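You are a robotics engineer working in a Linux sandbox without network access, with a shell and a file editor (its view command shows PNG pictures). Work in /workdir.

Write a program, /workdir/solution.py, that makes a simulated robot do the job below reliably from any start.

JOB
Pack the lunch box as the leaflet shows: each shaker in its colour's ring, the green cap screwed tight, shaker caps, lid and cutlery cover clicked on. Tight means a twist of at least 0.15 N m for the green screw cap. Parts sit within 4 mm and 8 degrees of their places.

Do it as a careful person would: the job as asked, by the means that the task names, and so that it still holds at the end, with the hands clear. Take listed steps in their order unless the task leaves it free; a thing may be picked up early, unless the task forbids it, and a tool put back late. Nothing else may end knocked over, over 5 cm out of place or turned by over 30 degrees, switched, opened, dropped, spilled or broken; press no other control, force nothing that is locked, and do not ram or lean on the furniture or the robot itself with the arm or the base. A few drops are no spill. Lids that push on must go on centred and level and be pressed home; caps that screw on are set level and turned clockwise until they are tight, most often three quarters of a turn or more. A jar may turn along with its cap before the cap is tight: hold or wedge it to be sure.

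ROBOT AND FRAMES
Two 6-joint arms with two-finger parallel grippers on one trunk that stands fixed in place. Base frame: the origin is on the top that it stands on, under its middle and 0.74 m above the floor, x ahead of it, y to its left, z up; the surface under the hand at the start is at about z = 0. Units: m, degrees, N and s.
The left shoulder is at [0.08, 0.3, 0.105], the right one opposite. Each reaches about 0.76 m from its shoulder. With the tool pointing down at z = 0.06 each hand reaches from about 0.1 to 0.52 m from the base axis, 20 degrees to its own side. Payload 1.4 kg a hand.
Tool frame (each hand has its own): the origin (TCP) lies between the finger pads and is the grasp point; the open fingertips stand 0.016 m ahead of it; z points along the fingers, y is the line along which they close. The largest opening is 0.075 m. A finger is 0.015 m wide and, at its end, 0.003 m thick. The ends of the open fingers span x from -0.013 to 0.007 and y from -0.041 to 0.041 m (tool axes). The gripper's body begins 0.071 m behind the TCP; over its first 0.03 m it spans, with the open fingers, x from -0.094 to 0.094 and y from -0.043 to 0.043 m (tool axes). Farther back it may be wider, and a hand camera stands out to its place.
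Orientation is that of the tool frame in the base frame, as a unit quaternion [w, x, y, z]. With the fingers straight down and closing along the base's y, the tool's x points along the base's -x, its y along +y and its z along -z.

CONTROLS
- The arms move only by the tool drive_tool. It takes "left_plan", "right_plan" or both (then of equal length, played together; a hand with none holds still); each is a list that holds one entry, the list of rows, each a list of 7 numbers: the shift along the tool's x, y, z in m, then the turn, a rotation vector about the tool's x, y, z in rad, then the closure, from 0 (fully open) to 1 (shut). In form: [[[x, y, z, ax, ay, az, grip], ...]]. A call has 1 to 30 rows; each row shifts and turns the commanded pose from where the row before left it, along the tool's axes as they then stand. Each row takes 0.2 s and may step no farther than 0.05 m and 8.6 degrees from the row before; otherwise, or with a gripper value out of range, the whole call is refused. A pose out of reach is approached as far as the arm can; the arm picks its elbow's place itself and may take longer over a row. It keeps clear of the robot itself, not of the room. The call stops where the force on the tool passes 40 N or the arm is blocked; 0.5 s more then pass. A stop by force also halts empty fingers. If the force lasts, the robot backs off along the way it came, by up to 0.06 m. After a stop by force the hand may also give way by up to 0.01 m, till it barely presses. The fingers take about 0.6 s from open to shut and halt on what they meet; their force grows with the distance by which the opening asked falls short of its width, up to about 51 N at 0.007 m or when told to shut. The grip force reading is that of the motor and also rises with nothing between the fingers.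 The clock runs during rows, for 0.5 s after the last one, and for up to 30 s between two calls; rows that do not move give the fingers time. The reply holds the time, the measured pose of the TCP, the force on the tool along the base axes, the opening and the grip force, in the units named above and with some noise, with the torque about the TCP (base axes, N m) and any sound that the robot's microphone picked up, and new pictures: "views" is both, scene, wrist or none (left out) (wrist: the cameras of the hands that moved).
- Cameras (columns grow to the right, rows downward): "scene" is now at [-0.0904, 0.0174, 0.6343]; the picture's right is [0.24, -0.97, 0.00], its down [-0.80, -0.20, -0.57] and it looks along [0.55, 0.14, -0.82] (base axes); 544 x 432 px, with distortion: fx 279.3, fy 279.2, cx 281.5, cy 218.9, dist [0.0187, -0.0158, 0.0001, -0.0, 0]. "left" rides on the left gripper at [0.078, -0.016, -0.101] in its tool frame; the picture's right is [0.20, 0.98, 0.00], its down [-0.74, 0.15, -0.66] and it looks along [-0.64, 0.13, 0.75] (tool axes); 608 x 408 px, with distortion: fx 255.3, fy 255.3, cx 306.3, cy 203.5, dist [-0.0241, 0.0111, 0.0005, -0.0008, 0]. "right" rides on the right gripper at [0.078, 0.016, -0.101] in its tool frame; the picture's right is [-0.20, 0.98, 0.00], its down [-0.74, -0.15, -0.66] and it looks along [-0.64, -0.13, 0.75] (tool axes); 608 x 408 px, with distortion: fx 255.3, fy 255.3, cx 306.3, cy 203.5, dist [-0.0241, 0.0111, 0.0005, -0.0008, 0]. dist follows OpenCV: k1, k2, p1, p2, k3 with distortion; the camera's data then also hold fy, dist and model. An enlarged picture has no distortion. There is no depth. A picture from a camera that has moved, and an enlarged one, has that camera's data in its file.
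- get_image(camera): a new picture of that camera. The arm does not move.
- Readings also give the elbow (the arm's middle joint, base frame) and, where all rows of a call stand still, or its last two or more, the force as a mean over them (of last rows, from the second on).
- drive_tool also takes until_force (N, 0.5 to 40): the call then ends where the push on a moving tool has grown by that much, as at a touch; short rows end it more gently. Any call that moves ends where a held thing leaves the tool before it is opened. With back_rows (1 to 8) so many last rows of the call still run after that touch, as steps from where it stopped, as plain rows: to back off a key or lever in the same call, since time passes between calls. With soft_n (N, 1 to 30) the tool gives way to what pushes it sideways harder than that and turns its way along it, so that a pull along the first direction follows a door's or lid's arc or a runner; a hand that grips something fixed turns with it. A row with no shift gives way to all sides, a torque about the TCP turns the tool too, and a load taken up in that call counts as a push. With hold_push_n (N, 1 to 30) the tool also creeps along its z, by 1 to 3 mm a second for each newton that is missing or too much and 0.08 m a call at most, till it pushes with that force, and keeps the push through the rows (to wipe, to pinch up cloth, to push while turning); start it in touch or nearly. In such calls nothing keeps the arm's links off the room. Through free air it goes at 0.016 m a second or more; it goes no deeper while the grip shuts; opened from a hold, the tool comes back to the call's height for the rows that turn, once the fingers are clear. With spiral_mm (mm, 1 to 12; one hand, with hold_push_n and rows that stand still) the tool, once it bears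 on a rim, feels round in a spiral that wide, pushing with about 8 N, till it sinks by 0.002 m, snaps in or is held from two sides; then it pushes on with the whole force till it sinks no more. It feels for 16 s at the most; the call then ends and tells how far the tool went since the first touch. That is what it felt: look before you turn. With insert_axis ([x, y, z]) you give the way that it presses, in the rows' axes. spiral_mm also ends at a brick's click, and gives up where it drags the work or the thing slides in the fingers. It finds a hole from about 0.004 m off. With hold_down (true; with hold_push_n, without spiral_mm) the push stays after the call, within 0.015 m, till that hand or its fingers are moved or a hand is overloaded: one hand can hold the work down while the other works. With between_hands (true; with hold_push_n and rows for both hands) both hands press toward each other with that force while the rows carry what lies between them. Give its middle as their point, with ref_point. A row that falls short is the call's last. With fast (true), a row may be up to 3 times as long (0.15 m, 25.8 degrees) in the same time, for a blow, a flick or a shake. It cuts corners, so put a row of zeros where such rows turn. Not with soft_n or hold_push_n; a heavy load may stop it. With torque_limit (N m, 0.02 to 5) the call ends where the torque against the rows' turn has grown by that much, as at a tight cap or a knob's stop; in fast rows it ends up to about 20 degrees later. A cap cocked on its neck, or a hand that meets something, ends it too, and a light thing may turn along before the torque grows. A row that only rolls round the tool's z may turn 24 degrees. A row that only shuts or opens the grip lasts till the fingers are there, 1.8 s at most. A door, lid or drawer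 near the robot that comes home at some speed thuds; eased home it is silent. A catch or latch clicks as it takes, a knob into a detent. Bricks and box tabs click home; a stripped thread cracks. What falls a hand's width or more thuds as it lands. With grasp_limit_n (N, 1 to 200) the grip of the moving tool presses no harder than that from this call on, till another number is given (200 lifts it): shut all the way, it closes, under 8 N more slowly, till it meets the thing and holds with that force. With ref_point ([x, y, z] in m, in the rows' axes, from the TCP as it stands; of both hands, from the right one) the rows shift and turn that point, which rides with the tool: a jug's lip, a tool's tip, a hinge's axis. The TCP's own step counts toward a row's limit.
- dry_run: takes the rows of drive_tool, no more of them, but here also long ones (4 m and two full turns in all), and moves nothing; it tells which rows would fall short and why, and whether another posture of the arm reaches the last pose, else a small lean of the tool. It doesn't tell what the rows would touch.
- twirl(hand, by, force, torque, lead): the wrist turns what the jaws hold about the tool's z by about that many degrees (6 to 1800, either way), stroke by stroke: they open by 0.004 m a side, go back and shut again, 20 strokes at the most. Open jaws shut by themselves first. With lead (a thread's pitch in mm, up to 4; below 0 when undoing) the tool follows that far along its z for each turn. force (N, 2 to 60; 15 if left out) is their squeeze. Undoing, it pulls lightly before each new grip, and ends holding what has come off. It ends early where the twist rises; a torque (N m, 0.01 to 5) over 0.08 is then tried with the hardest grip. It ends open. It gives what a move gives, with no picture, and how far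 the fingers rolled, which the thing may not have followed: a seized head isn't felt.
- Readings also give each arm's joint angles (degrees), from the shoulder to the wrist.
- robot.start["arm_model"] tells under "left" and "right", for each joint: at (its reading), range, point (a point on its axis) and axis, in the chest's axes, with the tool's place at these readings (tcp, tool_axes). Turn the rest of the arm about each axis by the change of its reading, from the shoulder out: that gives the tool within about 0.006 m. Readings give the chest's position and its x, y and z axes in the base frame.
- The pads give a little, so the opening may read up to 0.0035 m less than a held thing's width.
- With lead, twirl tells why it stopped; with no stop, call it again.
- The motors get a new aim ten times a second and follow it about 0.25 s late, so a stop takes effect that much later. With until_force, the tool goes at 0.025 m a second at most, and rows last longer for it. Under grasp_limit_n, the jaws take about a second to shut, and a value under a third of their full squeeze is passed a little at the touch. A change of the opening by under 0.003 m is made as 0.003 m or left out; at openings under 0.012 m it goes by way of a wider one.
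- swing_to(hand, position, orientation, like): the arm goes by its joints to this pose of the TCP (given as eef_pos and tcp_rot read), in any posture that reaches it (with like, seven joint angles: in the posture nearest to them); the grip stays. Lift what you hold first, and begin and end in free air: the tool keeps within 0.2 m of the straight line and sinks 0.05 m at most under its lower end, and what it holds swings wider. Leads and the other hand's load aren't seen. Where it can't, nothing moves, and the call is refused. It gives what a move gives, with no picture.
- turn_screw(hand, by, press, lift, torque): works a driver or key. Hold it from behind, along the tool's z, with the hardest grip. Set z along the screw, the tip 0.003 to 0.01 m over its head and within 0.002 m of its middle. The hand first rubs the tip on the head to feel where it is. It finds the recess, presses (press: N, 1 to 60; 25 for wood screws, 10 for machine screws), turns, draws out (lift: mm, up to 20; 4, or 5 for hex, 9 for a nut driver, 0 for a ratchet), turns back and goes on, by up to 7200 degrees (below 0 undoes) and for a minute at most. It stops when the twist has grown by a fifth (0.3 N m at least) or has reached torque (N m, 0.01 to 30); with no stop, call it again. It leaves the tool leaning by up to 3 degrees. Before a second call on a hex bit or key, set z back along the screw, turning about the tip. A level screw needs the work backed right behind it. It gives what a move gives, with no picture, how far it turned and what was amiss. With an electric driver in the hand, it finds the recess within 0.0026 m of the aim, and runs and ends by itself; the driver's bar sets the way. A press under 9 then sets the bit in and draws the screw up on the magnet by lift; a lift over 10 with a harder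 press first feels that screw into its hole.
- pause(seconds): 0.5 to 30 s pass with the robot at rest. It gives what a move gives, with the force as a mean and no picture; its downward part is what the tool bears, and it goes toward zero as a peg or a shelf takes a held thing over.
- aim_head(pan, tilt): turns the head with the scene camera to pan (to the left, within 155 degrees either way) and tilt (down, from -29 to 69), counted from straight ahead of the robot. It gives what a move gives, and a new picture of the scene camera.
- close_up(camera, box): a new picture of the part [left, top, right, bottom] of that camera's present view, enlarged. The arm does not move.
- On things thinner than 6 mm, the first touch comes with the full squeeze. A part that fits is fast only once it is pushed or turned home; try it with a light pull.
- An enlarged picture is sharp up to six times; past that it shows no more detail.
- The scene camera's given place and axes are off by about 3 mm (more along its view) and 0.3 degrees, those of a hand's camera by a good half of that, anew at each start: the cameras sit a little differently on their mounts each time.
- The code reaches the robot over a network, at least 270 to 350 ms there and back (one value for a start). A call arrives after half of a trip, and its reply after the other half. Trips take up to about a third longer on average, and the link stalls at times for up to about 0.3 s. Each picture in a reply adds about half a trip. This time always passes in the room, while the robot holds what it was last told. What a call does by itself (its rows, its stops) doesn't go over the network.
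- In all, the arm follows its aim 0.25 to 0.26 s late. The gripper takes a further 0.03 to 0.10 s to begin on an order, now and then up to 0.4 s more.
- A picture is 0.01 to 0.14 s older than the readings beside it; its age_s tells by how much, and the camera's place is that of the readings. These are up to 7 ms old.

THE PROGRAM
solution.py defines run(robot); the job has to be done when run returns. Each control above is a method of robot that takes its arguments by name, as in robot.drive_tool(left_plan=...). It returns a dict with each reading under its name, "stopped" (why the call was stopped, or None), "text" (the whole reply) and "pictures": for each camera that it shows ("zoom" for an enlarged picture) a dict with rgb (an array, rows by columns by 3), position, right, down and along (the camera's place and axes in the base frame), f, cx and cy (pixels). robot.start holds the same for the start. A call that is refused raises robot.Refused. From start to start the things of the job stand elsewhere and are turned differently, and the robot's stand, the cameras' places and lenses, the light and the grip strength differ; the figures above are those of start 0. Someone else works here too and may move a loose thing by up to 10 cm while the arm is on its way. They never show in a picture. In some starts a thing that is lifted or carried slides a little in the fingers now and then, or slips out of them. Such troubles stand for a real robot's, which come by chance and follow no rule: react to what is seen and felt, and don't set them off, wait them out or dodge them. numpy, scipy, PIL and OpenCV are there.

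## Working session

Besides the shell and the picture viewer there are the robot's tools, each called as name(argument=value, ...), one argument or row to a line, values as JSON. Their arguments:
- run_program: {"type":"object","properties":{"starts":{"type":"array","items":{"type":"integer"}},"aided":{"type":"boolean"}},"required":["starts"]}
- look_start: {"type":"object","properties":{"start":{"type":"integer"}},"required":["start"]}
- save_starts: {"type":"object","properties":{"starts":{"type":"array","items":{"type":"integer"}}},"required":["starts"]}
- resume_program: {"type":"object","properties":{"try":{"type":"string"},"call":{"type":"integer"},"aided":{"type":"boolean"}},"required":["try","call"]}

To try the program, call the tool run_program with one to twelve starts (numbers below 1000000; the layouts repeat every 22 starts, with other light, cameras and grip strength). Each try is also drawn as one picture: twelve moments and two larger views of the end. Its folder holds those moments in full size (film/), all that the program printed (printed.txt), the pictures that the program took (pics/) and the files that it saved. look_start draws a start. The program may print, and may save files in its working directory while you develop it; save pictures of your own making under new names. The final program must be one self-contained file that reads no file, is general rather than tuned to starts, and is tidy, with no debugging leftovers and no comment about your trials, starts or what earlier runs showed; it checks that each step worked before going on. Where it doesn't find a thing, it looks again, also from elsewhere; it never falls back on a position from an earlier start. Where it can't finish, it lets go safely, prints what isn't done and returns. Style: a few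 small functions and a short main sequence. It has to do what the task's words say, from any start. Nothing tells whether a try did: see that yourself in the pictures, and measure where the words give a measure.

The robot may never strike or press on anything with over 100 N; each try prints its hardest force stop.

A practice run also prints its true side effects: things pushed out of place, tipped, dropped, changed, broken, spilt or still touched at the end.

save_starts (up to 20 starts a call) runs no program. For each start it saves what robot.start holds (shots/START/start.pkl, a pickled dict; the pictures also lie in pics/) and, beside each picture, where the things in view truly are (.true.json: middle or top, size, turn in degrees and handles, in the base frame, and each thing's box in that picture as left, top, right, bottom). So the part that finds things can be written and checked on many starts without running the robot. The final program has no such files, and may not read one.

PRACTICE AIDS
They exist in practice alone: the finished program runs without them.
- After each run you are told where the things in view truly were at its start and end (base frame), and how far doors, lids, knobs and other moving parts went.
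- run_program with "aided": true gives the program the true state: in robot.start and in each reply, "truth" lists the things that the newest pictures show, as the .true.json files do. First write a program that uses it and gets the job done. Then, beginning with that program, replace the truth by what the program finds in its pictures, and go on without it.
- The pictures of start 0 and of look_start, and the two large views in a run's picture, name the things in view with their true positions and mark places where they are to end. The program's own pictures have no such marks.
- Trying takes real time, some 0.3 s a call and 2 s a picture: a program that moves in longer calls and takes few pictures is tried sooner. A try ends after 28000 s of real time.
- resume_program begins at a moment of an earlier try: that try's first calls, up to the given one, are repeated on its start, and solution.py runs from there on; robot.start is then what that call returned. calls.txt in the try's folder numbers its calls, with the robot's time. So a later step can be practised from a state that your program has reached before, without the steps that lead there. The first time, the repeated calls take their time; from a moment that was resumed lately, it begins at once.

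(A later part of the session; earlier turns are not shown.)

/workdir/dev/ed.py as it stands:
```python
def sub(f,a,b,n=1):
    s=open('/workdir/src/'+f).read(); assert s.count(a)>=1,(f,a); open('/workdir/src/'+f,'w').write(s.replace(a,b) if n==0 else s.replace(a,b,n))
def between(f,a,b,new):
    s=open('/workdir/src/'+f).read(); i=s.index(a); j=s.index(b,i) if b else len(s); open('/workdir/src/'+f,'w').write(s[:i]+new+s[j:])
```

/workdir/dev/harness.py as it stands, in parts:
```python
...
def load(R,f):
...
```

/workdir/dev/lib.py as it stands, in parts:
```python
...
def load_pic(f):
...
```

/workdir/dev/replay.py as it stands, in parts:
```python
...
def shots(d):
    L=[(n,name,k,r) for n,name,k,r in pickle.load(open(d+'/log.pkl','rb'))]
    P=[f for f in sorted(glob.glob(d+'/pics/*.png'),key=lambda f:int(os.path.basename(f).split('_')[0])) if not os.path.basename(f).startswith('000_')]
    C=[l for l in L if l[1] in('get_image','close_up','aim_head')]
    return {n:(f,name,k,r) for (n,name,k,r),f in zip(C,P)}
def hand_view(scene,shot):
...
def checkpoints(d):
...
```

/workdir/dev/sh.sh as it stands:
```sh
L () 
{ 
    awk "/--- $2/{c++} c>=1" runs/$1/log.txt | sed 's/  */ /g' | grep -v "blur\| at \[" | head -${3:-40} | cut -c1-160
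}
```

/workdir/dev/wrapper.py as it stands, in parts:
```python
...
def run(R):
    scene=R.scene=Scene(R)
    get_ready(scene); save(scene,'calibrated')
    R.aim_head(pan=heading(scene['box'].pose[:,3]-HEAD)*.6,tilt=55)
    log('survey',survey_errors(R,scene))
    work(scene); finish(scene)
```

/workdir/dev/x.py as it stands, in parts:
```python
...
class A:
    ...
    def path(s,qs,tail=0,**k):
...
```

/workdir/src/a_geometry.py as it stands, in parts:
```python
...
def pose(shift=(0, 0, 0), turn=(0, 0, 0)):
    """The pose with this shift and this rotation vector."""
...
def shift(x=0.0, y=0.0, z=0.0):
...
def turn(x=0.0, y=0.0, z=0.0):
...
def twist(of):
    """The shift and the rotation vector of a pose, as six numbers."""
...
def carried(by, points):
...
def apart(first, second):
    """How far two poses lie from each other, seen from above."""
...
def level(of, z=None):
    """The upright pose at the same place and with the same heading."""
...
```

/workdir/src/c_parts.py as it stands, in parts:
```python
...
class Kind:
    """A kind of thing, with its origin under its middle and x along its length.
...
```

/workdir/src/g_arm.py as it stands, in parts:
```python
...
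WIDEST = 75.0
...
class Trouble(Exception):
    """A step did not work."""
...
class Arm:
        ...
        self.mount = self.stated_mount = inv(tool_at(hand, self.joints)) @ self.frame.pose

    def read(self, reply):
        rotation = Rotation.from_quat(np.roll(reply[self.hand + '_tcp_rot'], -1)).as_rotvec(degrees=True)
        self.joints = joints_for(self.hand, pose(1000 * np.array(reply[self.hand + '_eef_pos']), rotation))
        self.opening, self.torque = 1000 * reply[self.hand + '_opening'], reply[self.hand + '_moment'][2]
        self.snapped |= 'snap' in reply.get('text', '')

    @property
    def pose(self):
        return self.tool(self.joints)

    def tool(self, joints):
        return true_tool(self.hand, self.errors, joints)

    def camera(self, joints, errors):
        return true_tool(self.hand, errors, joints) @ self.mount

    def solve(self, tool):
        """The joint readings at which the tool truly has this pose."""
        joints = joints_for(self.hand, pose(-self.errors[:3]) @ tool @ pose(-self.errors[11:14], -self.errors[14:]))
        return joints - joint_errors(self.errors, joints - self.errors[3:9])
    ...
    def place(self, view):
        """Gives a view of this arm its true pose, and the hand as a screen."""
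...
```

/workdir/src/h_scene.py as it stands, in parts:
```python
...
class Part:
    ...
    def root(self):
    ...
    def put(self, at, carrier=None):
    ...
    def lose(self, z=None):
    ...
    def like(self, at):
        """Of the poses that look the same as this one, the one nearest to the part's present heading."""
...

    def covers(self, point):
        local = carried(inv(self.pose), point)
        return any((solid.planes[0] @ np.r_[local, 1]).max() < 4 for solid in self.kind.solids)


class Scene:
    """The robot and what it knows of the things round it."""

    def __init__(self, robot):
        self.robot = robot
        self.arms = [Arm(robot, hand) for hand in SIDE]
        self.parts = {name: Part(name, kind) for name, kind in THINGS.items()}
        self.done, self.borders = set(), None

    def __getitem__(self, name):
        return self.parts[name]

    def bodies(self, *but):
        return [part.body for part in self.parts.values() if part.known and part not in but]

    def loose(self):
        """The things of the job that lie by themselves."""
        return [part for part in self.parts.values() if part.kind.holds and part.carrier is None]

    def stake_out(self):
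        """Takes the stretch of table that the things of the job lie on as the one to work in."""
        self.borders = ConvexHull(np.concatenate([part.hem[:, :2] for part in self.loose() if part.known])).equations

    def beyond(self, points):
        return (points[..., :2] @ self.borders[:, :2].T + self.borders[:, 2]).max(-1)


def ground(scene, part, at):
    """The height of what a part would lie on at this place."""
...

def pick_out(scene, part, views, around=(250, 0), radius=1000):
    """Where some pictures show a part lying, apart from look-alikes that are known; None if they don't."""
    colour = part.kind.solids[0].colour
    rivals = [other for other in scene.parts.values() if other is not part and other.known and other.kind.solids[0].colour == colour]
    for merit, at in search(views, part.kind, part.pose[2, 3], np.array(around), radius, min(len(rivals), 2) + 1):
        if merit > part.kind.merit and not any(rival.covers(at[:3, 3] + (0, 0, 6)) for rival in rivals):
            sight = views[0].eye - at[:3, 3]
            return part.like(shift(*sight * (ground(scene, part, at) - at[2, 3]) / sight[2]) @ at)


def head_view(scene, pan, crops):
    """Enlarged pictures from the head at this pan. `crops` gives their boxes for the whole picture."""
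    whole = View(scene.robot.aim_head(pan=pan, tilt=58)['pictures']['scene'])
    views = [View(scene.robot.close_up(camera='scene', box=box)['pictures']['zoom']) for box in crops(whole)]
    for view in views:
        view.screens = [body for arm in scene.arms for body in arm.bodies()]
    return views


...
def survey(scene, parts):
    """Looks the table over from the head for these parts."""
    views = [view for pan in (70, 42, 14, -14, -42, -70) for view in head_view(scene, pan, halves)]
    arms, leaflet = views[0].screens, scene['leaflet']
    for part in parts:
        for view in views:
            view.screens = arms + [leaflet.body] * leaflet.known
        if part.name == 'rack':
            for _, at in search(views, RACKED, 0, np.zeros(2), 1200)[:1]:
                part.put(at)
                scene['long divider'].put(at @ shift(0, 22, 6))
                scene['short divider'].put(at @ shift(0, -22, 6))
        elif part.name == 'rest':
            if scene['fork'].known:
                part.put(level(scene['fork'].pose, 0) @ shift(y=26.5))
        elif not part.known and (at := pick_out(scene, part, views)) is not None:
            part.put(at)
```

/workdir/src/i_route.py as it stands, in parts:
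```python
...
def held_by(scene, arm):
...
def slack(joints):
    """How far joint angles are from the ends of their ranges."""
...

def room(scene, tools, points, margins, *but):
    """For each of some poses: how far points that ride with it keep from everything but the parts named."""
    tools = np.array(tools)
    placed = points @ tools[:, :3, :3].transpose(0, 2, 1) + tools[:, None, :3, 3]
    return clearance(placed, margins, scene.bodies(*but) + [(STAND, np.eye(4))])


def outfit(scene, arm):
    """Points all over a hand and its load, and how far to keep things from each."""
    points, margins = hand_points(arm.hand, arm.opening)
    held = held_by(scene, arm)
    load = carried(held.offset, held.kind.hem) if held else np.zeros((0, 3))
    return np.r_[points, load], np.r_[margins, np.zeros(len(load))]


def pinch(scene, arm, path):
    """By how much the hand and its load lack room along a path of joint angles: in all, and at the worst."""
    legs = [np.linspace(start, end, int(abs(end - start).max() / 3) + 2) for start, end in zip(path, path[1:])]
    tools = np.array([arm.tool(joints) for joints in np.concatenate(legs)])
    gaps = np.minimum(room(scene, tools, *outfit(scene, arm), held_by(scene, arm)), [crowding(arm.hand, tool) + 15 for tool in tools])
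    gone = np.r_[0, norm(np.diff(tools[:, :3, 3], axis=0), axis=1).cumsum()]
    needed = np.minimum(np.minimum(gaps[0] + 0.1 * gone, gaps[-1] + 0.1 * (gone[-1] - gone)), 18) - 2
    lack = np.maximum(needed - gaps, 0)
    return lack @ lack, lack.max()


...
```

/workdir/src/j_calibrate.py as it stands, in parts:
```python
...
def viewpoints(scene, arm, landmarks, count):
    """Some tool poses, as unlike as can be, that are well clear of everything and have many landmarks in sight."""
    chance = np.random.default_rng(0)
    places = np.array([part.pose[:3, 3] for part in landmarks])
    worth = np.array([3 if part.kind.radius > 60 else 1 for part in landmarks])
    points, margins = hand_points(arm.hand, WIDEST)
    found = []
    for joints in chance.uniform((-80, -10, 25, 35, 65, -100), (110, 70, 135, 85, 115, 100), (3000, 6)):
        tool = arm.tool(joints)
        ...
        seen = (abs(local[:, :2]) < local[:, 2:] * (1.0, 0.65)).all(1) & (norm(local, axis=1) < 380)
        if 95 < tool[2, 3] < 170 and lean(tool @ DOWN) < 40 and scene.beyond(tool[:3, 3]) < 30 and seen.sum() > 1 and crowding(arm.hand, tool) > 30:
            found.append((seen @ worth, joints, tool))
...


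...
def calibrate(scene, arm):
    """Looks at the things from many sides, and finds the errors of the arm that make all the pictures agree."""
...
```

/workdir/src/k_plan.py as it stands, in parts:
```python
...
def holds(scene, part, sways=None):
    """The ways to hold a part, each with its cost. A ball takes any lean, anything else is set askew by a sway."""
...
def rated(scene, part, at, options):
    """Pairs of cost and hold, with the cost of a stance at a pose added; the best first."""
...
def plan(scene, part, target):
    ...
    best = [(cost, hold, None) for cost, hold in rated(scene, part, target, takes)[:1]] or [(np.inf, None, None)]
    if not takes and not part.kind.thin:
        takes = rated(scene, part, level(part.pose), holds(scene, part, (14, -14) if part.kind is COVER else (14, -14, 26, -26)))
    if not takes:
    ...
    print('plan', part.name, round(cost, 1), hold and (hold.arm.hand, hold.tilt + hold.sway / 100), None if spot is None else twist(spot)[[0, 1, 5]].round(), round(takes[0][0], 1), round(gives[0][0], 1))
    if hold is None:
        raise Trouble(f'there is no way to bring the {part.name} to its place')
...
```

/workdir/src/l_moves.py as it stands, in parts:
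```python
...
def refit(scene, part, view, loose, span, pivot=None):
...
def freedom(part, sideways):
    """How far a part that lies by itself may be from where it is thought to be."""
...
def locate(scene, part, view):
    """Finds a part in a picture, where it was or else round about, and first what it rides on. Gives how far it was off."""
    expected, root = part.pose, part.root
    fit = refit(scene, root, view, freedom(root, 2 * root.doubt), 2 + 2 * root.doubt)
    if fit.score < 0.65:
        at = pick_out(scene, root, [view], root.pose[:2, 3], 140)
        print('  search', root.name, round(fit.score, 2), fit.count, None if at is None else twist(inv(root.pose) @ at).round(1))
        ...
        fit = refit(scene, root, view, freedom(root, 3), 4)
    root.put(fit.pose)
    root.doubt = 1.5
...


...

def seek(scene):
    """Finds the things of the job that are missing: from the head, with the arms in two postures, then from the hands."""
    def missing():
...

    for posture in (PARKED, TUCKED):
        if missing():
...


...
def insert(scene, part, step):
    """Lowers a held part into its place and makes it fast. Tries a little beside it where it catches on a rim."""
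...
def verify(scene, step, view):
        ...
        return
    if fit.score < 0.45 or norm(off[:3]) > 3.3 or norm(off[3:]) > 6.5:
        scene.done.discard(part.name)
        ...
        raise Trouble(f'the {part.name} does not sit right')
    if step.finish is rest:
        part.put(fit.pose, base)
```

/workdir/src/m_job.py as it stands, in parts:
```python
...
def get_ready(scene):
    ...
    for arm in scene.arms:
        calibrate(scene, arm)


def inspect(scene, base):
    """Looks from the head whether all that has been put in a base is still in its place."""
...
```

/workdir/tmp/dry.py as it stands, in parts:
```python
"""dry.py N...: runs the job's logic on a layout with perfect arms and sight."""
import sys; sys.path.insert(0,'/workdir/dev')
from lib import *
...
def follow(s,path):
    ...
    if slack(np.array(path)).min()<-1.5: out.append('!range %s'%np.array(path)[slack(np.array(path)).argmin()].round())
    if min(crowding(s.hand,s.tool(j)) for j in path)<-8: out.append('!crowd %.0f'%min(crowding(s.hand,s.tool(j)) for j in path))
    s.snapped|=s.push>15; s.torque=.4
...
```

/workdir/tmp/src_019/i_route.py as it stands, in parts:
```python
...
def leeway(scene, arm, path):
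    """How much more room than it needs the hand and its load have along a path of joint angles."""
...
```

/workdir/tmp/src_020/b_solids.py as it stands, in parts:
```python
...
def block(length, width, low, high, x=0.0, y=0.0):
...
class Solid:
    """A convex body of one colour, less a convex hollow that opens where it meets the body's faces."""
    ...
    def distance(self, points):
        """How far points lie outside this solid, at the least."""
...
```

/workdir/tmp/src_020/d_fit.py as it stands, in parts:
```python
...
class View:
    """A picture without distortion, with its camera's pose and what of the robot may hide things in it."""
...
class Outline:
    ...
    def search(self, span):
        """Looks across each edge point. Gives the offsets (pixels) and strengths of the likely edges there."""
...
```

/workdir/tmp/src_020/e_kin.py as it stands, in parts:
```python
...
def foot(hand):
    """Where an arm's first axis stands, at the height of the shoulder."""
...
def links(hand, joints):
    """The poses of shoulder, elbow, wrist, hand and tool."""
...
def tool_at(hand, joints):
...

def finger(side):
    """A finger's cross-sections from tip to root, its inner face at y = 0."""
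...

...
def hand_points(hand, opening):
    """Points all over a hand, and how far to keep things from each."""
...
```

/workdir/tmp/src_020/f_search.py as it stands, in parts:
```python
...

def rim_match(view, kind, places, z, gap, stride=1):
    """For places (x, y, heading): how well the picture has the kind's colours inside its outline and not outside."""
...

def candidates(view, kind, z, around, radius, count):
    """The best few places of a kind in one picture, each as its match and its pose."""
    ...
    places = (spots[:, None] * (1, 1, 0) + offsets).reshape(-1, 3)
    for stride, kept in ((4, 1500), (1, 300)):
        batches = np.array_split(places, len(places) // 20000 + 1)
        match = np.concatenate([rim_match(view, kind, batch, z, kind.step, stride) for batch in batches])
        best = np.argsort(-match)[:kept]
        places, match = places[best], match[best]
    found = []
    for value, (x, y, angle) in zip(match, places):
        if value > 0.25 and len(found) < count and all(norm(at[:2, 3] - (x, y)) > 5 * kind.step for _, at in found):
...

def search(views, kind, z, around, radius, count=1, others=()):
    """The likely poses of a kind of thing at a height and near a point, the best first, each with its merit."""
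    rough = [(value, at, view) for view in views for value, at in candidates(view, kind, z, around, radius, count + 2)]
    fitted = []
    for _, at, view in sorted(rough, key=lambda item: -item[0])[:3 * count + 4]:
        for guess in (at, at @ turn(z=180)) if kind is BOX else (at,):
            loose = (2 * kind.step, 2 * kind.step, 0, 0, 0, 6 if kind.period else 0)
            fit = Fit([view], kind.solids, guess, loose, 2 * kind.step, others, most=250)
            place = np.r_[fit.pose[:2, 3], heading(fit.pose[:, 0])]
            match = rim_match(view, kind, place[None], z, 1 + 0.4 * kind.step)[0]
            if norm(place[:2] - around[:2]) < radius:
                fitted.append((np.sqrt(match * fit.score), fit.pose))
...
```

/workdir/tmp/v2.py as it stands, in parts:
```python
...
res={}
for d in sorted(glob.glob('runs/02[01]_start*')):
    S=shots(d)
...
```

```bash
cd /workdir; cat > tmp/gd4.py <<'E'
exec(open('tmp/gd.py').read().split("if __name__")[0])
ZONES=np.array([(60,300,0,60,300,119),(60,232,38,60,368,38),(60,-300,0,60,-300,119),(60,-232,38,60,-368,38),(24,0,40,-160,0,480),(4,0,30,4,0,31),(60,-300,105,48,-254,360)],float)
def gaps(p,T,opening=75):
    h=opening/2; 
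    pts=np.array([(-4,h-1,5),(-4,1-h,5),(1,h+9,-30),(1,-h-9,-30),(1,h+18,-65),(1,-h-18,-65),(90,-21,-103),(-69,45,-65),(-69,-45,-65),(-40,0,-140),(-20,0,-200),(-20,0,-250)])
    rad=p[[0,0,1,1,1,1,2,3,3,4,5,5]]
    P=pts@T[:,:3,:3].transpose(0,2,1)+T[:,None,:3,3]; a,b=ZONES[:,:3],ZONES[:,3:]-ZONES[:,:3]
    d=P[:,:,None]-a; t=np.clip((d*b).sum(-1)/(b*b).sum(-1),0,1)
    return norm(d-t[...,None]*b,axis=-1)-rad[:,None]-np.r_[0,p[6],0,p[6],p[7:10]]
keep=lambda m,w:not(m=='parked' and 'other' in w)
TB=np.array([tool_at('left',j) for m,w,j in B if keep(m,w)]); M=np.array([m+w[-5:] for m,w,j in B if keep(m,w)]); TF=np.array([tool_at('left',j) for m,j in F if m!='parked'])
p0=np.array([72,72,72,86,80,88,-14,-37,-9,0.])
f=least_squares(lambda p:np.r_[gaps(p,TB).min((1,2)),.5*np.minimum(gaps(p,TF[::4]).min((1,2)),0)],p0,loss='soft_l1',f_scale=3); p=f.x.round(); print(p,f.cost)
g=gaps(p,TB); print(np.bincount(g.reshape(len(g),-1).argmin(1),minlength=84).reshape(-1,7).T)
for m in set(M): print(m,(M==m).sum(),np.percentile(g.min((1,2))[M==m],[0,1,5,25,50,75,95,99,100]).round())
print('free',np.percentile(gaps(p,TF).min((1,2)),[0,.1,1]).round())
ok=[];mir=np.diag([1,-1,1,1.])
for d in sorted(glob.glob('runs/02[01]*')):
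    L={n:r for n,_,k,r in pickle.load(open(d+'/log.pkl','rb'))}
    for n,h,j0,j1,aim,goal,sense,_,push,rows in pickle.load(open(d+'/lags.pkl','rb')):
        t=L[n]['text']; o=1000*L[n][h+'_opening']; c=gaps(p,np.array([tool_at('left',aim)]),o).min()
        if 'would meet' in t and rows<30: print(d[5:],n,h,aim.round(),round(o),'gap %.1f'%c,'open %.1f'%gaps(p,np.array([tool_at('left',aim)])).min())
        elif c<8 and rows<30: ok.append((round(c,1),round(gaps(p,np.array([tool_at('left',aim)])).min(),1),round(o)))
print(len(ok),np.array(sorted(ok)[:12]).T)
print('38:',gaps(p,np.array([tool_at('left',np.array([115,-6,124,83,80,20.]))]),42).min())
E
python3 tmp/gd4.py
```

```text
[ 71.  71.  71.  86. 102. 104. -14. -36. -10. -21.] 13579.799974761178
[[ 22  24  35  31  55  47 147   9  16   2   1   0]
 [ 78  68  20  24   8   7   8   5  13   0   0   0]
 [  6  17   0  10   0   9  13  26  30   2   0   0]
 [ 30  53   0  19   0   0   6   8  22   0   0   0]
 [  7  29   3   8   5  28 100  46 113   9  15   7]
 [ 14  53   7  33   4   9  12  21  66   0   0   0]
 [  1   0   0   2   0   1   8  11  25   0   0   0]]
mastr arm 7 [-1. -0.  1.  6. 24. 37. 60. 63. 64.]
foot body 327 [-21. -12.  -7.  -2.   1.   4.   9.  15.  30.]
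mast body 533 [-19. -11.  -7.  -2.   0.   4.   8.  14.  30.]
parked body 149 [-28. -27. -23.  -8.  -1.   2.   7.  12.  16.]
tuckedr arm 94 [-32. -26. -19.  -8.  -3.   2.  20.  24.  25.]
tucked body 133 [-19. -19. -15.  -4.  -0.   3.   7.  12.  16.]
old body 265 [-14.  -9.  -6.  -2.   1.   5.  10.  18.  25.]
free [-25. -14.  -2.]
020_start3 320 left [-40. -10. 139.  60.  95. -25.] 19 gap 2.7 open 2.7
020_start3 443 left [-45. -21. 142.  60.  88. -31.] 22 gap -4.3 open -4.3
020_start4 400 right [ 58.  11. 129.  73.  93.   2.] 54 gap -5.5 open -8.0
020_start4 402 right [ 58.  11. 129.  73.  93.   2.] 54 gap -5.5 open -8.0
020_start4 406 right [ 58.  11. 129.  73.  93.   2.] 54 gap -5.5 open -8.0
020_start4 410 right [ 58.  11. 129.  73.  93.   2.] 54 gap -5.5 open -8.0
020_start4 414 right [ 58.  11. 129.  73.  93.   2.] 54 gap -5.5 open -8.0
14 [[-1.6  1.8  2.   2.7  4.5  4.8  4.9  4.9  5.4  5.6  6.   6.1]
 [-1.6  1.8 -2.3 -1.5  4.5  0.8  4.9  4.9  5.4  5.6  6.  -2.3]
 [22.  22.  55.  55.  22.  55.  19.  22.  19.  22.  19.  39. ]]
38: 33.31836108036944
```

```bash
cd /workdir; cat > tmp/gd4.py <<'E'
exec(open('tmp/gd.py').read().split("if __name__")[0])
def gaps(p,L,opening=75):
    ZONES=np.array([(60,300,0,60,300,119),(60,232,38,60,368,38),(60,-300,0,60,-300,119),(60,-232,38,60,-368,38),(p[10],0,40,p[11],0,480),(4,0,30,4,0,31),(60,-300,105,48,-254,360)],float)
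    h=opening/2; T,Wr=L[:,4],L[:,2]
    pts=np.array([(-4,h-1,5),(-4,1-h,5),(1,h+18,-60),(1,-h-18,-60),(90,-21,-103),(-69,45,-65),(-69,-45,-65),(-44,0,-150)])
    rad=p[[0,0,1,1,2,3,3,4,5]]
    P=np.concatenate([pts@T[:,:3,:3].transpose(0,2,1)+T[:,None,:3,3],(Wr[:,:3,:3]@p[12:15]+Wr[:,:3,3])[:,None]],1); a,b=ZONES[:,:3],ZONES[:,3:]-ZONES[:,:3]
    d=P[:,:,None]-a; t=np.clip((d*b).sum(-1)/(b*b).sum(-1),0,1)
    return norm(d-t[...,None]*b,axis=-1)-rad[:,None]-np.r_[0,p[6],0,p[6],p[7:10]]
keep=lambda m,w:not(m=='parked' and 'other' in w)
FR=lambda J: np.array([links('left',j) for j in J])
TB=FR([j for m,w,j in B if keep(m,w)]); M=np.array([m+w[-5:] for m,w,j in B if keep(m,w)]); TF=FR([j for m,j in F if m!='parked'])
p0=np.array([72,72,72,86,90,130,-14,-37,-9,-20.,24,-160,40,0,28])
f=least_squares(lambda p:np.r_[gaps(p,TB).min((1,2)),.5*np.minimum(gaps(p,TF[::4]).min((1,2)),0),(p-p0)/10],p0,loss='soft_l1',f_scale=3); p=f.x.round(); print(p,f.cost)
g=gaps(p,TB); print(np.bincount(g.reshape(len(g),-1).argmin(1),minlength=63).reshape(-1,7).T)
for m in set(M): print(m,(M==m).sum(),np.percentile(g.min((1,2))[M==m],[0,1,5,25,50,75,95,99,100]).round())
print('free',np.percentile(gaps(p,TF).min((1,2)),[0,.1,1]).round())
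print('38:',gaps(p,FR([np.array([115,-6,124,83,80,20.])]),42).min())
Bk=[b for b in B if keep(*b[:2])]
for i in np.argsort(-g.min((1,2)))[:12]: print(M[i],Bk[i][2].round(),TB[i,4,:3,3].round(),g[i].min().round(),np.unravel_index(g[i].argmin(),(9,7)))
E
python3 tmp/gd4.py | sed 's/np.int64//g'
```

```text
[  72.   73.   71.   86.   89.  125.  -14.  -33.  -10.  -22.   19. -163.   22.   10.  -26.] 13680.497421881086
[[ 37  36  71  66 150   9  15   0   0]
 [ 95  82  17  17   8   4  14   0   0]
 [  7  23   0  17  12  24  29   0   0]
 [ 31  63   0   5   6   8  17   0   0]
 [  6  32   5  45 103  45 107   0  28]
 [ 15  68  13  20  12  19  70   0   0]
 [  1   1   0   2   7  11  22   0  13]]
mast body 533 [-20. -10.  -7.  -3.   0.   4.   8.  11.  30.]
tuckedr arm 94 [-32. -27. -20.  -8.  -4.   2.  21.  25.  26.]
parked body 149 [-28. -28. -23.  -8.  -2.   2.   7.  12.  14.]
tucked body 133 [-20. -19. -15.  -5.  -0.   4.   6.  11.  22.]
foot body 327 [-21. -13.  -8.  -2.   1.   4.   9.  15.  30.]
mastr arm 7 [-5. -5. -5. -3. -2. 25. 38. 39. 40.]
old body 265 [-10.  -9.  -7.  -2.   1.   4.  10.  18.  24.]
free [-25. -14.  -3.]
38: -11.289164074195739
mastr arm [ 85.  31.  58.  79. 106. -15.] [ 153. -101.  160.] 40.0 ((8), (6))
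mastr arm [84. 34. 55. 83. 90.  3.] [100. -98. 141.] 34.0 ((8), (6))
foot body [ -5. -14. 130.  80.  91.  -0.] [155. 311.  89.] 30.0 ((4), (0))
mast body [106. -11. 112.  82. 108. -46.] [ 90. 107. 155.] 30.0 ((8), (4))
tuckedr arm [83. 32. 57. 76. 89. 33.] [  84. -133.  151.] 26.0 ((6), (6))
tuckedr arm [86. 31. 69. 61. 90.  5.] [  89. -143.  107.] 25.0 ((6), (6))
tuckedr arm [82. 36. 49. 80. 90. 11.] [ 109. -132.  156.] 25.0 ((6), (6))
old body [ 49. -20. 129.  81. 106.   6.] [154. 257. 105.] 24.0 ((4), (0))
old body [ 43. -23. 129.  81.  89.  -5.] [130. 235. 106.] 24.0 ((1), (1))
old body [ 17. -16. 133.  77.  85.   1.] [146. 258.  79.] 23.0 ((4), (0))
tuckedr arm [ 79.  45.  34.  64. 103. -22.] [ 212. -222.  189.] 23.0 ((6), (6))
tucked body [108.  33.  69.  71. 106. -29.] [  -1. -107.  103.] 22.0 ((3), (4))
```

```bash
cd /workdir; python3 tmp/rows.py 021_start38 left 473 30 | tail -3; python3 dev/calls.py 021_start38 left 473 474; grep -h "out of reach" runs/0*/log.txt | sed 's/^#[0-9]* //' | cut -c1-170 | sort | uniq -c | sort -rn | head -12; grep -n "crowding\|ease(" src/*.py | cut -c1-150
```

```text
29 [-42.  16.  99.  85.  74.  36.] [277. 401. 110.] 129.9
30 [-49.  17.  97.  85.  74.  37.] [269. 431. 111.] 136.1
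["left hand out of reach, approached as far as the arm can: row 8 (row 8: the arm would meet the robot's body; short by 0.004 m and 2.0 degrees)"]
473 drive 30 [-27.8 222.5 103.2] [117.1  -7.1 124.5  83.8  80.1  19.3] [0.7, 1.9, -0.3] -0.03 42.1 
474 swing 0 [-27.6 222.2 103.1] [117.   -7.  124.4  83.8  80.2  19.3] [-0.2, 0.0, 0.1] 0.04 42.1 
      9 TROUBLE the left arm was stopped: out of reach
      5 TROUBLE the right arm was stopped: out of reach
      4 left hand out of reach, approached as far as the arm can: row 8 (row 8: the arm would meet the robot's body; short by 0.004 m and 2.0 degrees)
      4 left hand out of reach, approached as far as the arm can: row 1 (row 1: the arm would meet the other arm; short by 0.004 m and 1.0 degrees)
      3 left hand out of reach, approached as far as the arm can: row 1 (row 1: the arm would meet the other arm; short by 0.003 m and 0.0 degrees)
      2 right hand out of reach, approached as far as the arm can: row 3 (row 3: the arm would meet the robot's body; short by 0.002 m and 5.0 degrees)
      1 right hand out of reach, approached as far as the arm can: row 6 (row 6: the arm would meet the robot's body; short by 0.0 m and 3.0 degrees)
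      1 right hand out of reach, approached as far as the arm can: row 4 (row 4: the arm would meet the robot's body; short by 0.002 m and 6.0 degrees)
      1 right hand out of reach, approached as far as the arm can: row 4 (row 4: the arm would meet the other arm; short by 0.015 m and 5.0 degrees)
      1 right hand out of reach, approached as far as the arm can: row 4 (row 4: the arm can't take that pose from this posture; short by 0.02 m and 3.0 degrees)
      1 right hand out of reach, approached as far as the arm can: row 3 (row 3: the arm would meet the robot's body; short by 0.001 m and 5.0 degrees)
      1 right hand out of reach, approached as far as the arm can: row 3 (row 3: the arm would meet the other arm; short by 0.019 m and 8.0 degrees)
src/e_kin.py:53:def crowding(hand, tool):
src/i_route.py:20:def ease(arm, tool):
src/i_route.py:26:    return min(spare, crowding(arm.hand, tool_at(arm.hand, joints)) / 2 + 1.5)
src/i_route.py:48:    gaps = np.minimum(room(scene, tools, *outfit(scene, arm), held_by(scene, arm)), [crowding(arm.hand, tool) + 15 for tool in tools
src/j_calibrate.py:21:        if 95 < tool[2, 3] < 170 and lean(tool @ DOWN) < 40 and scene.beyond(tool[:3, 3]) < 30 and seen.sum() > 1 and crowding(a
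src/k_plan.py:35:        if ease(hold.arm, tool) > 1:
src/k_plan.py:37:            spare = min(ease(hold.arm, each) for each in (tool, *tools[3:]))
src/l_moves.py:82:                   for tool, gap in zip(tools, gaps) if gap > 10 and ease(arm, tool) > 3]
src/l_moves.py:220:            if min(ease(arm, each) for each in tools) > 2:
src/l_moves.py:257:                if min(ease(hold.arm, tool) for tool in [shift(z=35) @ tools[0], *tools]) > 2 and \
```

```bash
cd /workdir; cat > /tmp/e.py <<'E'
import sys; sys.path.insert(0,'/workdir/dev')
from ed import *
between('e_kin.py','def crowding','def finger(','''# What the robot's own guard keeps the left arm from: rods, each with its two ends and how much thinner it is than a foot.
RODS = np.array([*(rod for y in (-300, 300) for rod in ((60, y, 0, 60, y, 119, 0), (60, y - 68, 38, 60, y + 68, 38, 14))),
                 (19, 0, 40, -163, 0, 480, 33), (4, 0, 30, 4, 0, 31, 10), (60, -300, 105, 48, -254, 360, 10)])


def crowding(joints, opening):
    """How much room either arm has in a posture, before the guard keeps it from the stand or from the other arm."""
    _, _, wrist, _, tool = links('left', joints)
    balls = [(x, side * y, z) for x, y, z in ((-4, opening / 2, 5), (1, opening / 2 + 18, -60), (-69, 45, -65)) for side in (-1, 1)]
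    ways = np.r_[carried(tool, [*balls, (90, -21, -103)]), carried(wrist, [(22, 10, -26)])][:, None] - RODS[:, :3]
    rods = RODS[:, 3:6] - RODS[:, :3]
    ways -= rods * np.clip((ways * rods).sum(2) / (rods * rods).sum(1), 0, 1)[..., None]
    return ((norm(ways, axis=2) + RODS[:, 6]).min(1) - (79, 79, 80, 80, 93, 93, 79, 133)).min()


''')
between('i_route.py','def ease(','def room(','''def leeway(arm, joints, opening):
    """How much room a posture has before the robot's guard, as reckoned and as met with."""
    return min([crowding(joints, opening)] + [2 * abs(joints - refused).max() - 16 for refused in arm.refused])


def ease(arm, tool, opening=WIDEST):
    """How far a pose of the tool is from all limits of the arm, in about degrees."""
    joints = arm.solve(tool)
    spare = slack(joints)
    return spare if spare < 0 else min(spare, leeway(arm, joints, opening) / 2 + 1.5)


''')
sub('i_route.py',"hand_points(arm.hand, arm.opening)","hand_points(arm.hand, arm.gape)")
between('i_route.py',"    legs = [np.linspace","    gone =","""    postures = np.concatenate([np.linspace(start, end, int(abs(end - start).max() / 3) + 2) for start, end in zip(path, path[1:])])
    tools = np.array([arm.tool(joints) for joints in postures])
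    gaps = np.minimum(room(scene, tools, *outfit(scene, arm), held_by(scene, arm)), [leeway(arm, joints, arm.gape) + 15 for joints in postures])
""")
sub('g_arm.py',"    def tool(self, joints):",'''    @property
    def gape(self):
        """How wide the fingers are open, or are about to be."""
        return max(self.opening, (1 - self.closure) * WIDEST)

    def tool(self, joints):''')
sub('j_calibrate.py',"crowding(arm.hand, tool) > 30","crowding(joints, WIDEST) > 25")
sub('k_plan.py',"ease(hold.arm, tool) > 1","ease(hold.arm, tool, hold.gape) > 1")
sub('k_plan.py',"ease(hold.arm, each) for","ease(hold.arm, each, hold.gape) for")
sub('l_moves.py',"ease(arm, tool) > 3]","ease(arm, tool, arm.gape) > 3]")
sub('l_moves.py',"ease(arm, each) for each in tools) > 2","ease(arm, each, 0) for each in tools) > 2")
sub('l_moves.py',"ease(hold.arm, tool) for tool in [shift","ease(hold.arm, tool, hold.gape) for tool in [shift")
E
python3 /tmp/e.py; sed -i 's/crowding(s.hand,s.tool(j))/crowding(j,s.gape)/g' tmp/dry.py; source dev/sh.sh; L 021_start22 "cover" 60; head -6 runs/021_start22/log.txt
```

```text
--- cover # 668
 locate lid 0.9 1040 [ 0.1 -3.5 0. 0.2 -0.1 0.2]
 verify spoon 0.72 200 [ 1. 0.6 0.8 0.5 -1. -1.3]
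 verify fork 0.97 191 [ 0.1 1. -0.2 -0. 0.5 0. ]
plan cover 21.1 ('left', 45.14) [200. 60. 30.] 13.0 0.0
 locate cover 0.87 535 [ 2.6 -0.9 -7.1 -0.1 -0. -0.2]
 locate cover 0.96 501 [ 0.4 0. -1.9 -0. -0. 0.2]
 grasp cover [-5.5 -0.2 4.1 -0.7 -1.9 0.1] opening 0.0 50
TROUBLE the fingers missed the cover
--- cover # 690
 locate lid 0.9 1042 [ 0.1 -3.4 -0. 0.2 -0.1 0.2]
 verify spoon 0.72 200 [ 1. 0.7 0.8 1.4 -1.1 -1.3]
 verify fork 0.94 191 [ 0.5 0.9 -0.1 0.3 1.1 0.4]
plan cover 41.2 ('left', 45.14) [200. 60. 30.] 33.2 0.0
 moved cover 0.26 [-24.5 -7.4 -0. 0.1 0. 3.1]
 locate cover 0.96 515 [ 0. -0.2 0.1 -0.1 0. -0. ]
 locate cover 0.96 501 [-0.3 -0.2 0.2 -0. 0. 0.2]
 grasp cover [-6. -0. 4.2 -0.6 -1.2 0. ] opening 0.0 50
TROUBLE the fingers missed the cover
--- cover # 708
 locate lid 0.89 1041 [ 0.1 -3.4 -0. 0.2 -0.1 0.2]
 verify spoon 0.77 197 [ 1. 0.8 0.8 2. -1.1 -1.3]
 verify fork 0.96 190 [0.6 0.8 0.1 0.5 1.2 0.4]
plan cover 42.2 ('left', 45.14) [200. 60. 30.] 34.2 0.0
 moved cover 0.25 [-24.8 -6.7 -0. 0.1 -0.1 1.4]
 locate cover 0.96 515 [ 0. -0.3 0.2 -0.1 0.1 0.1]
 locate cover 0.97 500 [-0.1 0.6 1.4 0.1 0.1 0.1]
 grasp cover [-7.2 -2.2 0.1 -0.5 -1.4 0.1] opening 0.0 50
TROUBLE the fingers missed the cover
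--- cover # 731
 locate lid 0.89 1041 [ 0.1 -3.5 0. 0.2 -0.1 0.2]
 verify spoon 0.75 199 [ 1. 0.9 0.8 2.6 -1.1 -1.3]
 verify fork 0.97 190 [0.6 0.7 0.2 0.6 1.1 0.4]
plan cover 41.4 ('left', 45.14) [200. 60. 30.] 33.3 0.0
 search cover 0.54 433 [-22.6 -4.1 -0.1 0. -0.2 2.1]
 locate cover 0.94 419 [-22.6 -3.2 -0.8 -0.1 -0.1 2.2]
 locate cover 0.94 500 [-0.6 0.9 1.2 0.1 0.1 0.1]
 locate cover 0.97 501 [ 0.6 0.7 -0.1 0. 0.1 0. ]
 grasp cover [-6.2 -0.7 -1.4 -0.4 -0.8 -0.1] opening 0.0 50
TROUBLE the fingers missed the cover
--- cover # 756
 locate lid 0.89 1041 [ 0.2 -3.5 0. 0.2 -0.1 0.2]
 verify spoon 0.72 197 [ 1. 0.8 0.8 3.1 -1.1 -1.2]
 verify fork 0.96 190 [0.7 0.6 0.4 0.7 1.1 0.4]
plan cover 45.6 ('left', 45.14) [200. 60. 30.] 37.6 0.0
#764 left hand out of reach, approached as far as the arm can: row 15 (row 15: joint 4 at its end (1 is at the shoulder); short by 0.015 m and 2.0 degrees)
TROUBLE the left arm was stopped: out of reach
--- cover # 765
 locate lid 0.89 1041 [ 0.2 -3.5 0. 0.2 -0.1 0.2]
 verify spoon 0.74 197 [ 1. 0.9 0.8 3.7 -1.1 -1.2]
 verify fork 0.96 190 [0.8 0.5 0.5 0.8 1. 0.4]
plan cover 50.6 ('left', 45.14) [200. 60. 30.] 42.6 0.0
 search cover 0.48 534 [-26. -3.6 -0.1 0. -0.3 1.1]
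 locate cover 0.88 514 [-25.9 -3.9 0.1 0. -0.1 1.3]
TROUBLE the left hand cannot get there with the cover
--- cover # 774
 locate lid 0.89 1041 [ 0.1 -3.5 -0. 0.2 -0.1 0.2]
 verify spoon 0.72 197 [ 1. 0.9 0.8 4. -1.2 -1.2]
 verify fork 0.96 190 [0.9 0.4 0.7 0.9 1. 0.3]
draw 6.584889916661016 [-30. 53. 54. 41. 94. -84.] [550. 662. 50.] [-88. -65.]
left fingers 0.54 [-1.4 -0.4 -0.1]
left 62 0.55 [-12.55   3.45   6.72  -0.04   1.13  -0.17  -4.44  -0.52  -0.8    0.06   0.17   0.28  -0.3   -2.94  -0.01  -0.51   0.01]
left 69 0.45 [-13.37   3.26   3.84  -0.18   0.96  -0.3   -4.16  -0.6   -0.85   0.04   0.13   0.36  -0.46  -3.23  -0.05  -0.4    0.01]
right fingers 0.53 [ 1.2  1.4 -0.5]
right 58 0.6 [ 1.57 -4.82 -0.17 -0.14  0.04 -0.11 -0.89 -0.52  5.36  0.04  0.24  0.42  0.26 -0.98 -0.13 -0.27  0.01]
right 59 0.45 [ 1.27 -5.15 -0.71 -0.16  0.11 -0.23 -0.8  -0.55  5.39  0.03  0.25  0.23  0.4  -0.94 -0.08 -0.17  0.01]
```

```bash
cd /workdir; cat > tmp/v3.py <<'E'
import sys; sys.path.insert(0,'/workdir/dev')
from replay import *
SHELL=Kind([Solid('teal',block(226,146,0,42))],180,9)
rng=np.random.default_rng(0); out=[]
for d in sorted(glob.glob('runs/02[01]_start*'))[int(sys.argv[1])::2]:
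    S=shots(d)
    for n,name,f in checkpoints(d)[1::2]:
        if n not in S or S[n][1]!='get_image' or name in('calibrated','lid','spoon','fork'): continue
        scene=load(None,f); v=hand_view(scene,S[n]); box=scene['box']; true=box.pose
        s0=refit(scene,box,v,freedom(box,3),5).score; disp=[]
        for ang in (0,90,180,270,rng.uniform(0,360)):
            box.put(true@turn(z=ang)@shift(rng.uniform(20,90))@turn(z=-ang)); disp.append(refit(scene,box,v,freedom(box,3),5).score)
        r=[]
        for kind in (BOX,SHELL):
            box.kind=kind; F=search([v],kind,true[2,3],box.pose[:2,3],140,2); r.append('%s'%[(round(float(m),2),round(apart(a,true))) for m,a in F[:2]])
        print(d[5:],name[:8],'%.2f'%s0,'moved %.2f'%max(disp),*r,flush=True)
E
python3 tmp/v3.py 0 > tmp/d1.txt & python3 tmp/v3.py 1 > tmp/d2.txt; wait; cat tmp/d1.txt tmp/d2.txt
```

```text
020_start0 long div 0.79 moved 0.38 [(0.7, 0), (0.41, 85)] [(0.76, 0), (0.53, 86)]
020_start3 long div 0.89 moved 0.41 [(0.54, 0), (0.22, 132)] [(0.7, 1), (0.3, 132)]
020_start3 frittata 0.92 moved 0.51 [(0.37, 56), (0.25, 53)] [(0.58, 56), (0.47, 56)]
020_start3 ice pack 0.81 moved 0.53 [(0.58, 1), (0.33, 96)] [(0.69, 1), (0.37, 98)]
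020_start3 tomato 2 0.87 moved 0.44 [(0.67, 1)] [(0.71, 1)]
020_start3 pepper s 0.85 moved 0.31 [] []
020_start3 pot 0.81 moved 0.53 [(0.53, 4), (0.48, 56)] [(0.65, 1), (0.55, 58)]
021_start22 long div 0.76 moved 0.26 [(0.63, 0), (0.41, 45)] [(0.73, 0), (0.52, 86)]
021_start22 frittata 0.78 moved 0.31 [(0.55, 0), (0.24, 50)] [(0.58, 0), (0.32, 56)]
021_start22 ice pack 0.72 moved 0.52 [(0.5, 0)] [(0.58, 2)]
021_start22 tomato 2 0.76 moved 0.61 [(0.31, 4), (0.26, 67)] [(0.33, 1), (0.32, 55)]
021_start22 pepper s 0.75 moved 0.28 [(0.51, 0), (0.3, 108)] [(0.55, 1), (0.4, 113)]
021_start22 pot 0.71 moved 0.39 [(0.55, 1), (0.3, 46)] [(0.65, 0), (0.46, 51)]
021_start26 long div 0.79 moved 0.37 [(0.71, 0), (0.38, 84)] [(0.76, 0), (0.52, 86)]
021_start26 frittata 0.86 moved 0.41 [(0.43, 4), (0.32, 57)] [(0.65, 1), (0.46, 56)]
021_start26 ice pack 0.78 moved 0.40 [(0.57, 1)] [(0.62, 2)]
021_start26 tomato 2 0.73 moved 0.39 [(0.55, 0), (0.43, 56)] [(0.61, 3), (0.49, 52)]
021_start26 pepper s 0.75 moved 0.26 [(0.49, 2), (0.37, 55)] [(0.44, 56), (0.41, 113)]
021_start35 long div 0.72 moved 0.47 [(0.56, 0), (0.3, 57)] [(0.59, 0), (0.48, 56)]
021_start35 frittata 0.80 moved 0.50 [(0.3, 57)] [(0.49, 55)]
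021_start35 ice pack 0.67 moved 0.56 [(0.22, 159)] [(0.34, 161)]
021_start35 tomato 2 0.78 moved 0.50 [(0.58, 1), (0.49, 61)] [(0.58, 3), (0.52, 59)]
020_start2 long div 0.85 moved 0.44 [(0.73, 0), (0.43, 90)] [(0.76, 0), (0.49, 90)]
020_start2 frittata 0.83 moved 0.45 [(0.5, 57), (0.35, 86)] [(0.57, 55), (0.39, 53)]
020_start2 ice pack 0.83 moved 0.56 [(0.67, 0), (0.45, 66)] [(0.7, 2), (0.5, 71)]
020_start2 tomato 2 0.84 moved 0.39 [(0.66, 1), (0.43, 46)] [(0.7, 1), (0.4, 56)]
020_start2 pepper s 0.89 moved 0.27 [(0.5, 3)] [(0.6, 1)]
020_start2 pot 0.82 moved 0.41 [(0.61, 3), (0.48, 66)] [(0.68, 1), (0.52, 63)]
020_start4 long div 0.81 moved 0.33 [(0.67, 0), (0.44, 56)] [(0.68, 0), (0.44, 57)]
020_start4 frittata 0.83 moved 0.44 [(0.54, 3), (0.24, 61)] [(0.63, 1), (0.43, 55)]
020_start4 ice pack 0.74 moved 0.46 [(0.62, 0), (0.24, 103)] [(0.65, 3)]
020_start4 tomato 2 0.77 moved 0.30 [(0.41, 107), (0.29, 54)] [(0.51, 114), (0.38, 53)]
020_start4 pepper s 0.66 moved 0.30 [(0.35, 56), (0.28, 57)] [(0.41, 56), (0.34, 56)]
020_start4 pot 0.69 moved 0.58 [(0.54, 1), (0.38, 60)] [(0.61, 5), (0.53, 63)]
021_start24 long div 0.72 moved 0.28 [(0.67, 0), (0.37, 61)] [(0.65, 0), (0.48, 59)]
021_start27 long div 0.74 moved 0.32 [(0.69, 0), (0.42, 59)] [(0.71, 0), (0.39, 94)]
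021_start27 frittata 0.81 moved 0.30 [(0.35, 56), (0.26, 59)] [(0.53, 55), (0.44, 56)]
021_start27 ice pack 0.83 moved 0.47 [(0.63, 0)] [(0.65, 3)]
021_start27 tomato 2 0.81 moved 0.32 [(0.58, 2), (0.36, 140)] [(0.68, 1), (0.38, 141)]
021_start27 pepper s 0.86 moved 0.35 [(0.38, 16), (0.31, 65)] [(0.4, 41)]
021_start27 pot 0.83 moved 0.55 [(0.51, 8), (0.48, 72)] [(0.73, 5), (0.49, 74)]
021_start38 long div 0.72 moved 0.48 [(0.65, 0), (0.37, 61)] [(0.64, 0), (0.47, 58)]
021_start38 frittata 0.90 moved 0.44 [(0.34, 58), (0.21, 60)] [(0.48, 56), (0.39, 56)]
021_start38 ice pack 0.76 moved 0.54 [(0.49, 0)] [(0.53, 3)]
021_start38 tomato 2 0.91 moved 0.56 [(0.46, 19), (0.41, 81)] [(0.6, 5), (0.45, 78)]
021_start38 pepper s 0.65 moved 0.19 [(0.29, 114), (0.23, 57)] [(0.37, 115), (0.25, 58)]
021_start38 pot 0.77 moved 0.51 [(0.36, 51), (0.22, 11)] [(0.49, 3), (0.41, 62)]
```

```bash
cd /workdir; grep -h -B1 -A1 "search box" runs/021_start22/log.txt | cut -c1-120 | head -24; python3 - <<'E'
import sys; sys.path.insert(0,'/workdir/dev')
from replay import *
d='runs/021_start26'; S=shots(d); scene=load(None,d+'/ck_pepper_shaker.pkl'); part=scene['salt shaker']
for rng_ in (range(291,309),range(322,340)):
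    views=[View(load_pic(S[n][0])) for n in rng_ if n in S and S[n][1]=='close_up']
    for v in views: v.screens=[scene['leaflet'].body]
    for m,at in search(views,SALT,0,np.array([250,0]),1000,3):
        print(round(m,2),at[:3,3].round(),LEAFLET.solids[1].distance(carried(inv(scene['leaflet'].pose),at[:3,3]+(0,0,6))).round(),[n for n,p in scene.parts.items() if p.covers(at[:3,3]+(0,0,6))])
print(twist(scene['leaflet'].pose))
E
```

```text
  in hand tomato 1 0.76 284 [-1.2 -0.3  0.   0.  -0.  -0. ]
  search box 0.52 538 None
TROUBLE the box is not where it was
--
  in hand white cap 0.5 222 [ 1.3  0.4  0.5  0.  -0.  -0. ]
  search box 0.62 471 [-3.5  2.2  0.   1.1 -0.4 -0.3]
  locate box 0.71 507 [ 3.  -2.6 -3.1  0.1  0.7 -0.4]
0.57 [  79. -519.   -0.] 409.0 ['salt shaker']
0.51 [ 546. -192.   -0.] -4.0 ['leaflet']
0.49 [ 8. 37. -0.] 455.0 []
0.49 [-5. 40. -0.] 466.0 []
0.4 [ -6. -41.  -0.] 469.0 []
0.29 [   4. -647.   -0.] 478.0 []
0.1 [122. 991.  -0.] 889.0 []
0.59 [  79. -519.   -0.] 409.0 ['salt shaker']
0.48 [ 546. -192.    0.] -4.0 ['leaflet']
0.46 [537. 106.   0.] -5.0 ['leaflet']
0.46 [-3. 40. -0.] 465.0 []
0.38 [ -6. -41.  -0.] 470.0 []
0.29 [   9. -646.   -0.] 473.0 []
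0.24 [ -65. -570.    0.] 535.0 []
0.21 [  89. -397.    0.] 397.0 []
[534.53 -97.84   0.    -0.     0.     1.88]
```

```bash
cd /workdir; cat > /tmp/e.py <<'E'
import sys; sys.path.insert(0,'/workdir/dev')
from ed import *
sub('f_search.py','def rim_match(','''def vacant(bodies, points):
    """Which points lie outside the hulls of all these bodies."""
    return np.all([(carried(inv(at), points) @ solid.planes[0][:, :3].T + solid.planes[0][:, 3]).max(-1) > 4
                   for solids, at in [*bodies, (STAND, np.eye(4))] for solid in solids], 0)


def rim_match(''')
sub('f_search.py','def candidates(view, kind, z, around, radius, count):','def candidates(view, kind, z, around, radius, count, taken):')
sub('f_search.py','''    for stride, kept in ((4, 1500), (1, 300)):
        batches = np.array_split(places, len(places) // 20000 + 1)
        match = np.concatenate([rim_match(view, kind, batch, z, kind.step, stride) for batch in batches])
''','''    for stride, kept in ((4, 1500), (1, 300)):
        batches = np.array_split(places, len(places) // 20000 + 1)
        match = np.concatenate([rim_match(view, kind, batch, z, kind.step, stride) for batch in batches])
        if stride == 1:
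            match *= vacant(taken, places * (1, 1, 0) + (0, 0, z + 6))
''')
between('f_search.py','def search(','    fitted = []','''def search(views, kind, z, around, radius, taken=()):
    """The likely poses of a kind of thing at a height, near a point and outside some bodies, by falling merit."""
    rough = [(value, at, view) for view in views for value, at in candidates(view, kind, z, around, radius, 4, taken)]
''')
sub('f_search.py','[:3 * count + 4]','[:10]')
sub('f_search.py','2 * kind.step, others, most=250','2 * kind.step, most=250')
sub('f_search.py','if norm(place[:2] - around[:2]) < radius:','if norm(place[:2] - around[:2]) < radius and vacant(taken, fit.pose[:3, 3] + (0, 0, 6)):')
between('f_search.py','    found = []\n    for merit, at in sorted(fitted',None,'    return sorted(fitted, key=lambda item: -item[0])\n')
between('h_scene.py','\n    def covers(','\n\nclass Scene','')
between('h_scene.py','def pick_out(','def head_view','''def pick_out(scene, part, views, around=(250, 0), radius=1000):
    """Where some pictures show a part lying, apart from look-alikes that are known; None if they don't."""
    colour = part.kind.solids[0].colour
    taken = [other.body for other in scene.parts.values() if other is not part and other.known
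             and (other.kind.solids[0].colour == colour or other.kind is LEAFLET)]
    for merit, at in search(views, part.kind, part.pose[2, 3], np.array(around), radius, taken)[:1]:
        if merit > part.kind.merit:
            sight = views[0].eye - at[:3, 3]
            return part.like(shift(*sight * (ground(scene, part, at) - at[2, 3]) / sight[2]) @ at)


''')
sub('h_scene.py','''        elif not part.known and (at := pick_out(scene, part, views)) is not None:
            part.put(at)''','''        else:
            for zone in [(part.pose[:2, 3], 150)] * part.adrift + [()]:
                if not part.known and (at := pick_out(scene, part, views, *zone)) is not None:
                    part.put(at)''')
between('l_moves.py','    if fit.score < 0.65:\n        at = pick_out','    root.put(fit.pose)','''    if fit.score < 0.65 and (at := pick_out(scene, root, [view], root.pose[:2, 3], 140)) is not None:
        print('  search', root.name, round(fit.score, 2), fit.count, twist(inv(root.pose) @ at).round(1))
        root.put(at)
        fit = max(fit, refit(scene, root, view, freedom(root, 3), 4), key=lambda each: each.score)
    if fit.score < (0.48 if apart(fit.pose, last) < 8 else 0.62):
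        print('  lost', root.name, round(fit.score, 2), fit.count)
        root.put(last)
        root.lose()
        raise Trouble(f'the {root.name} is not where it was')
''')
sub('l_moves.py','expected, root = part.pose, part.root','expected, root, last = part.pose, part.root, part.root.pose')
between('l_moves.py','def seek(scene):','    for posture in','''def seek(scene, parts):
    """Finds those of some parts that are missing: from the head, with the arms in two postures, then from the hands."""
    def missing():
        return [part for part in parts if not part.known]

''')
sub('l_moves.py','fit.score < 0.45 or norm(off[:3])','fit.score < 0.35 or norm(off[:3])')
sub('l_moves.py','''    if step.finish is rest:
        part.put(fit.pose, base)''','''    if step.finish is rest:
        part.put(level(fit.pose), base)''')
sub('m_job.py','            seek(scene)\n','            seek(scene, [scene[step.base].root, scene[step.part]])\n')
sub('m_job.py','''        calibrate(scene, arm)
''','''        calibrate(scene, arm)
    with suppress(Trouble):
        seek(scene, scene.loose())
''')
sub('k_plan.py','''    if not takes and not part.kind.thin:
        takes = rated(scene, part, level(part.pose), holds(scene, part, (14, -14) if part.kind is COVER else (14, -14, 26, -26)))''','''    if not takes and not part.kind.thin and part.kind is not COVER:
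        takes = rated(scene, part, level(part.pose), holds(scene, part, (14, -14, 26, -26)))''')
sub('m_job.py','        if hold is None:','        if hold is None or part.kind is COVER and hold.tilt > 40 and part.failures and not drawn:')
E
python3 /tmp/e.py; grep -n "covers\|search(" src/*.py | cut -c1-140; cat tmp/s2.py | head -30
```

```text
src/d_fit.py:126:    def search(self, span):
src/d_fit.py:168:            found = [outline.search(max(wide * s, 4)) for outline, s in zip(self.outlines, scales)]
src/f_search.py:60:def search(views, kind, z, around, radius, taken=()):
src/h_scene.py:84:    for merit, at in search(views, part.kind, part.pose[2, 3], np.array(around), radius, taken)[:1]:
src/h_scene.py:112:            for _, at in search(views, RACKED, 0, np.zeros(2), 1200)[:1]:
import sys; sys.path.insert(0,'/workdir/dev')
from lib import *
def tiles(st): return [View(load_pic(f)) for f in sorted(glob.glob('runs/008_start%d/pics/*zoom.png'%st))[:-1]]
for st in map(int,sys.argv[1:]):
    V=tiles(st); tr=json.load(open('runs/008_start%d/truth.json'%st))
    L=[truth_pose(t) for t in tr if t['name']=='long divider'][0]@shift(0,-22,-6)
    F=search(V,LEAFLET,0,np.array([250,150]),900,1)
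    for v in V: v.screens=[(LEAFLET.solids,F[0][1])]
    t0=time.time();F=search(V,RACKED,0,np.array([250,150]),900,2)
    print(st,'%.1f'%(time.time()-t0),[(round(m,2),twist(inv(L)@at)[[0,1,5]].round(0)) for m,at in F[:3]])
```

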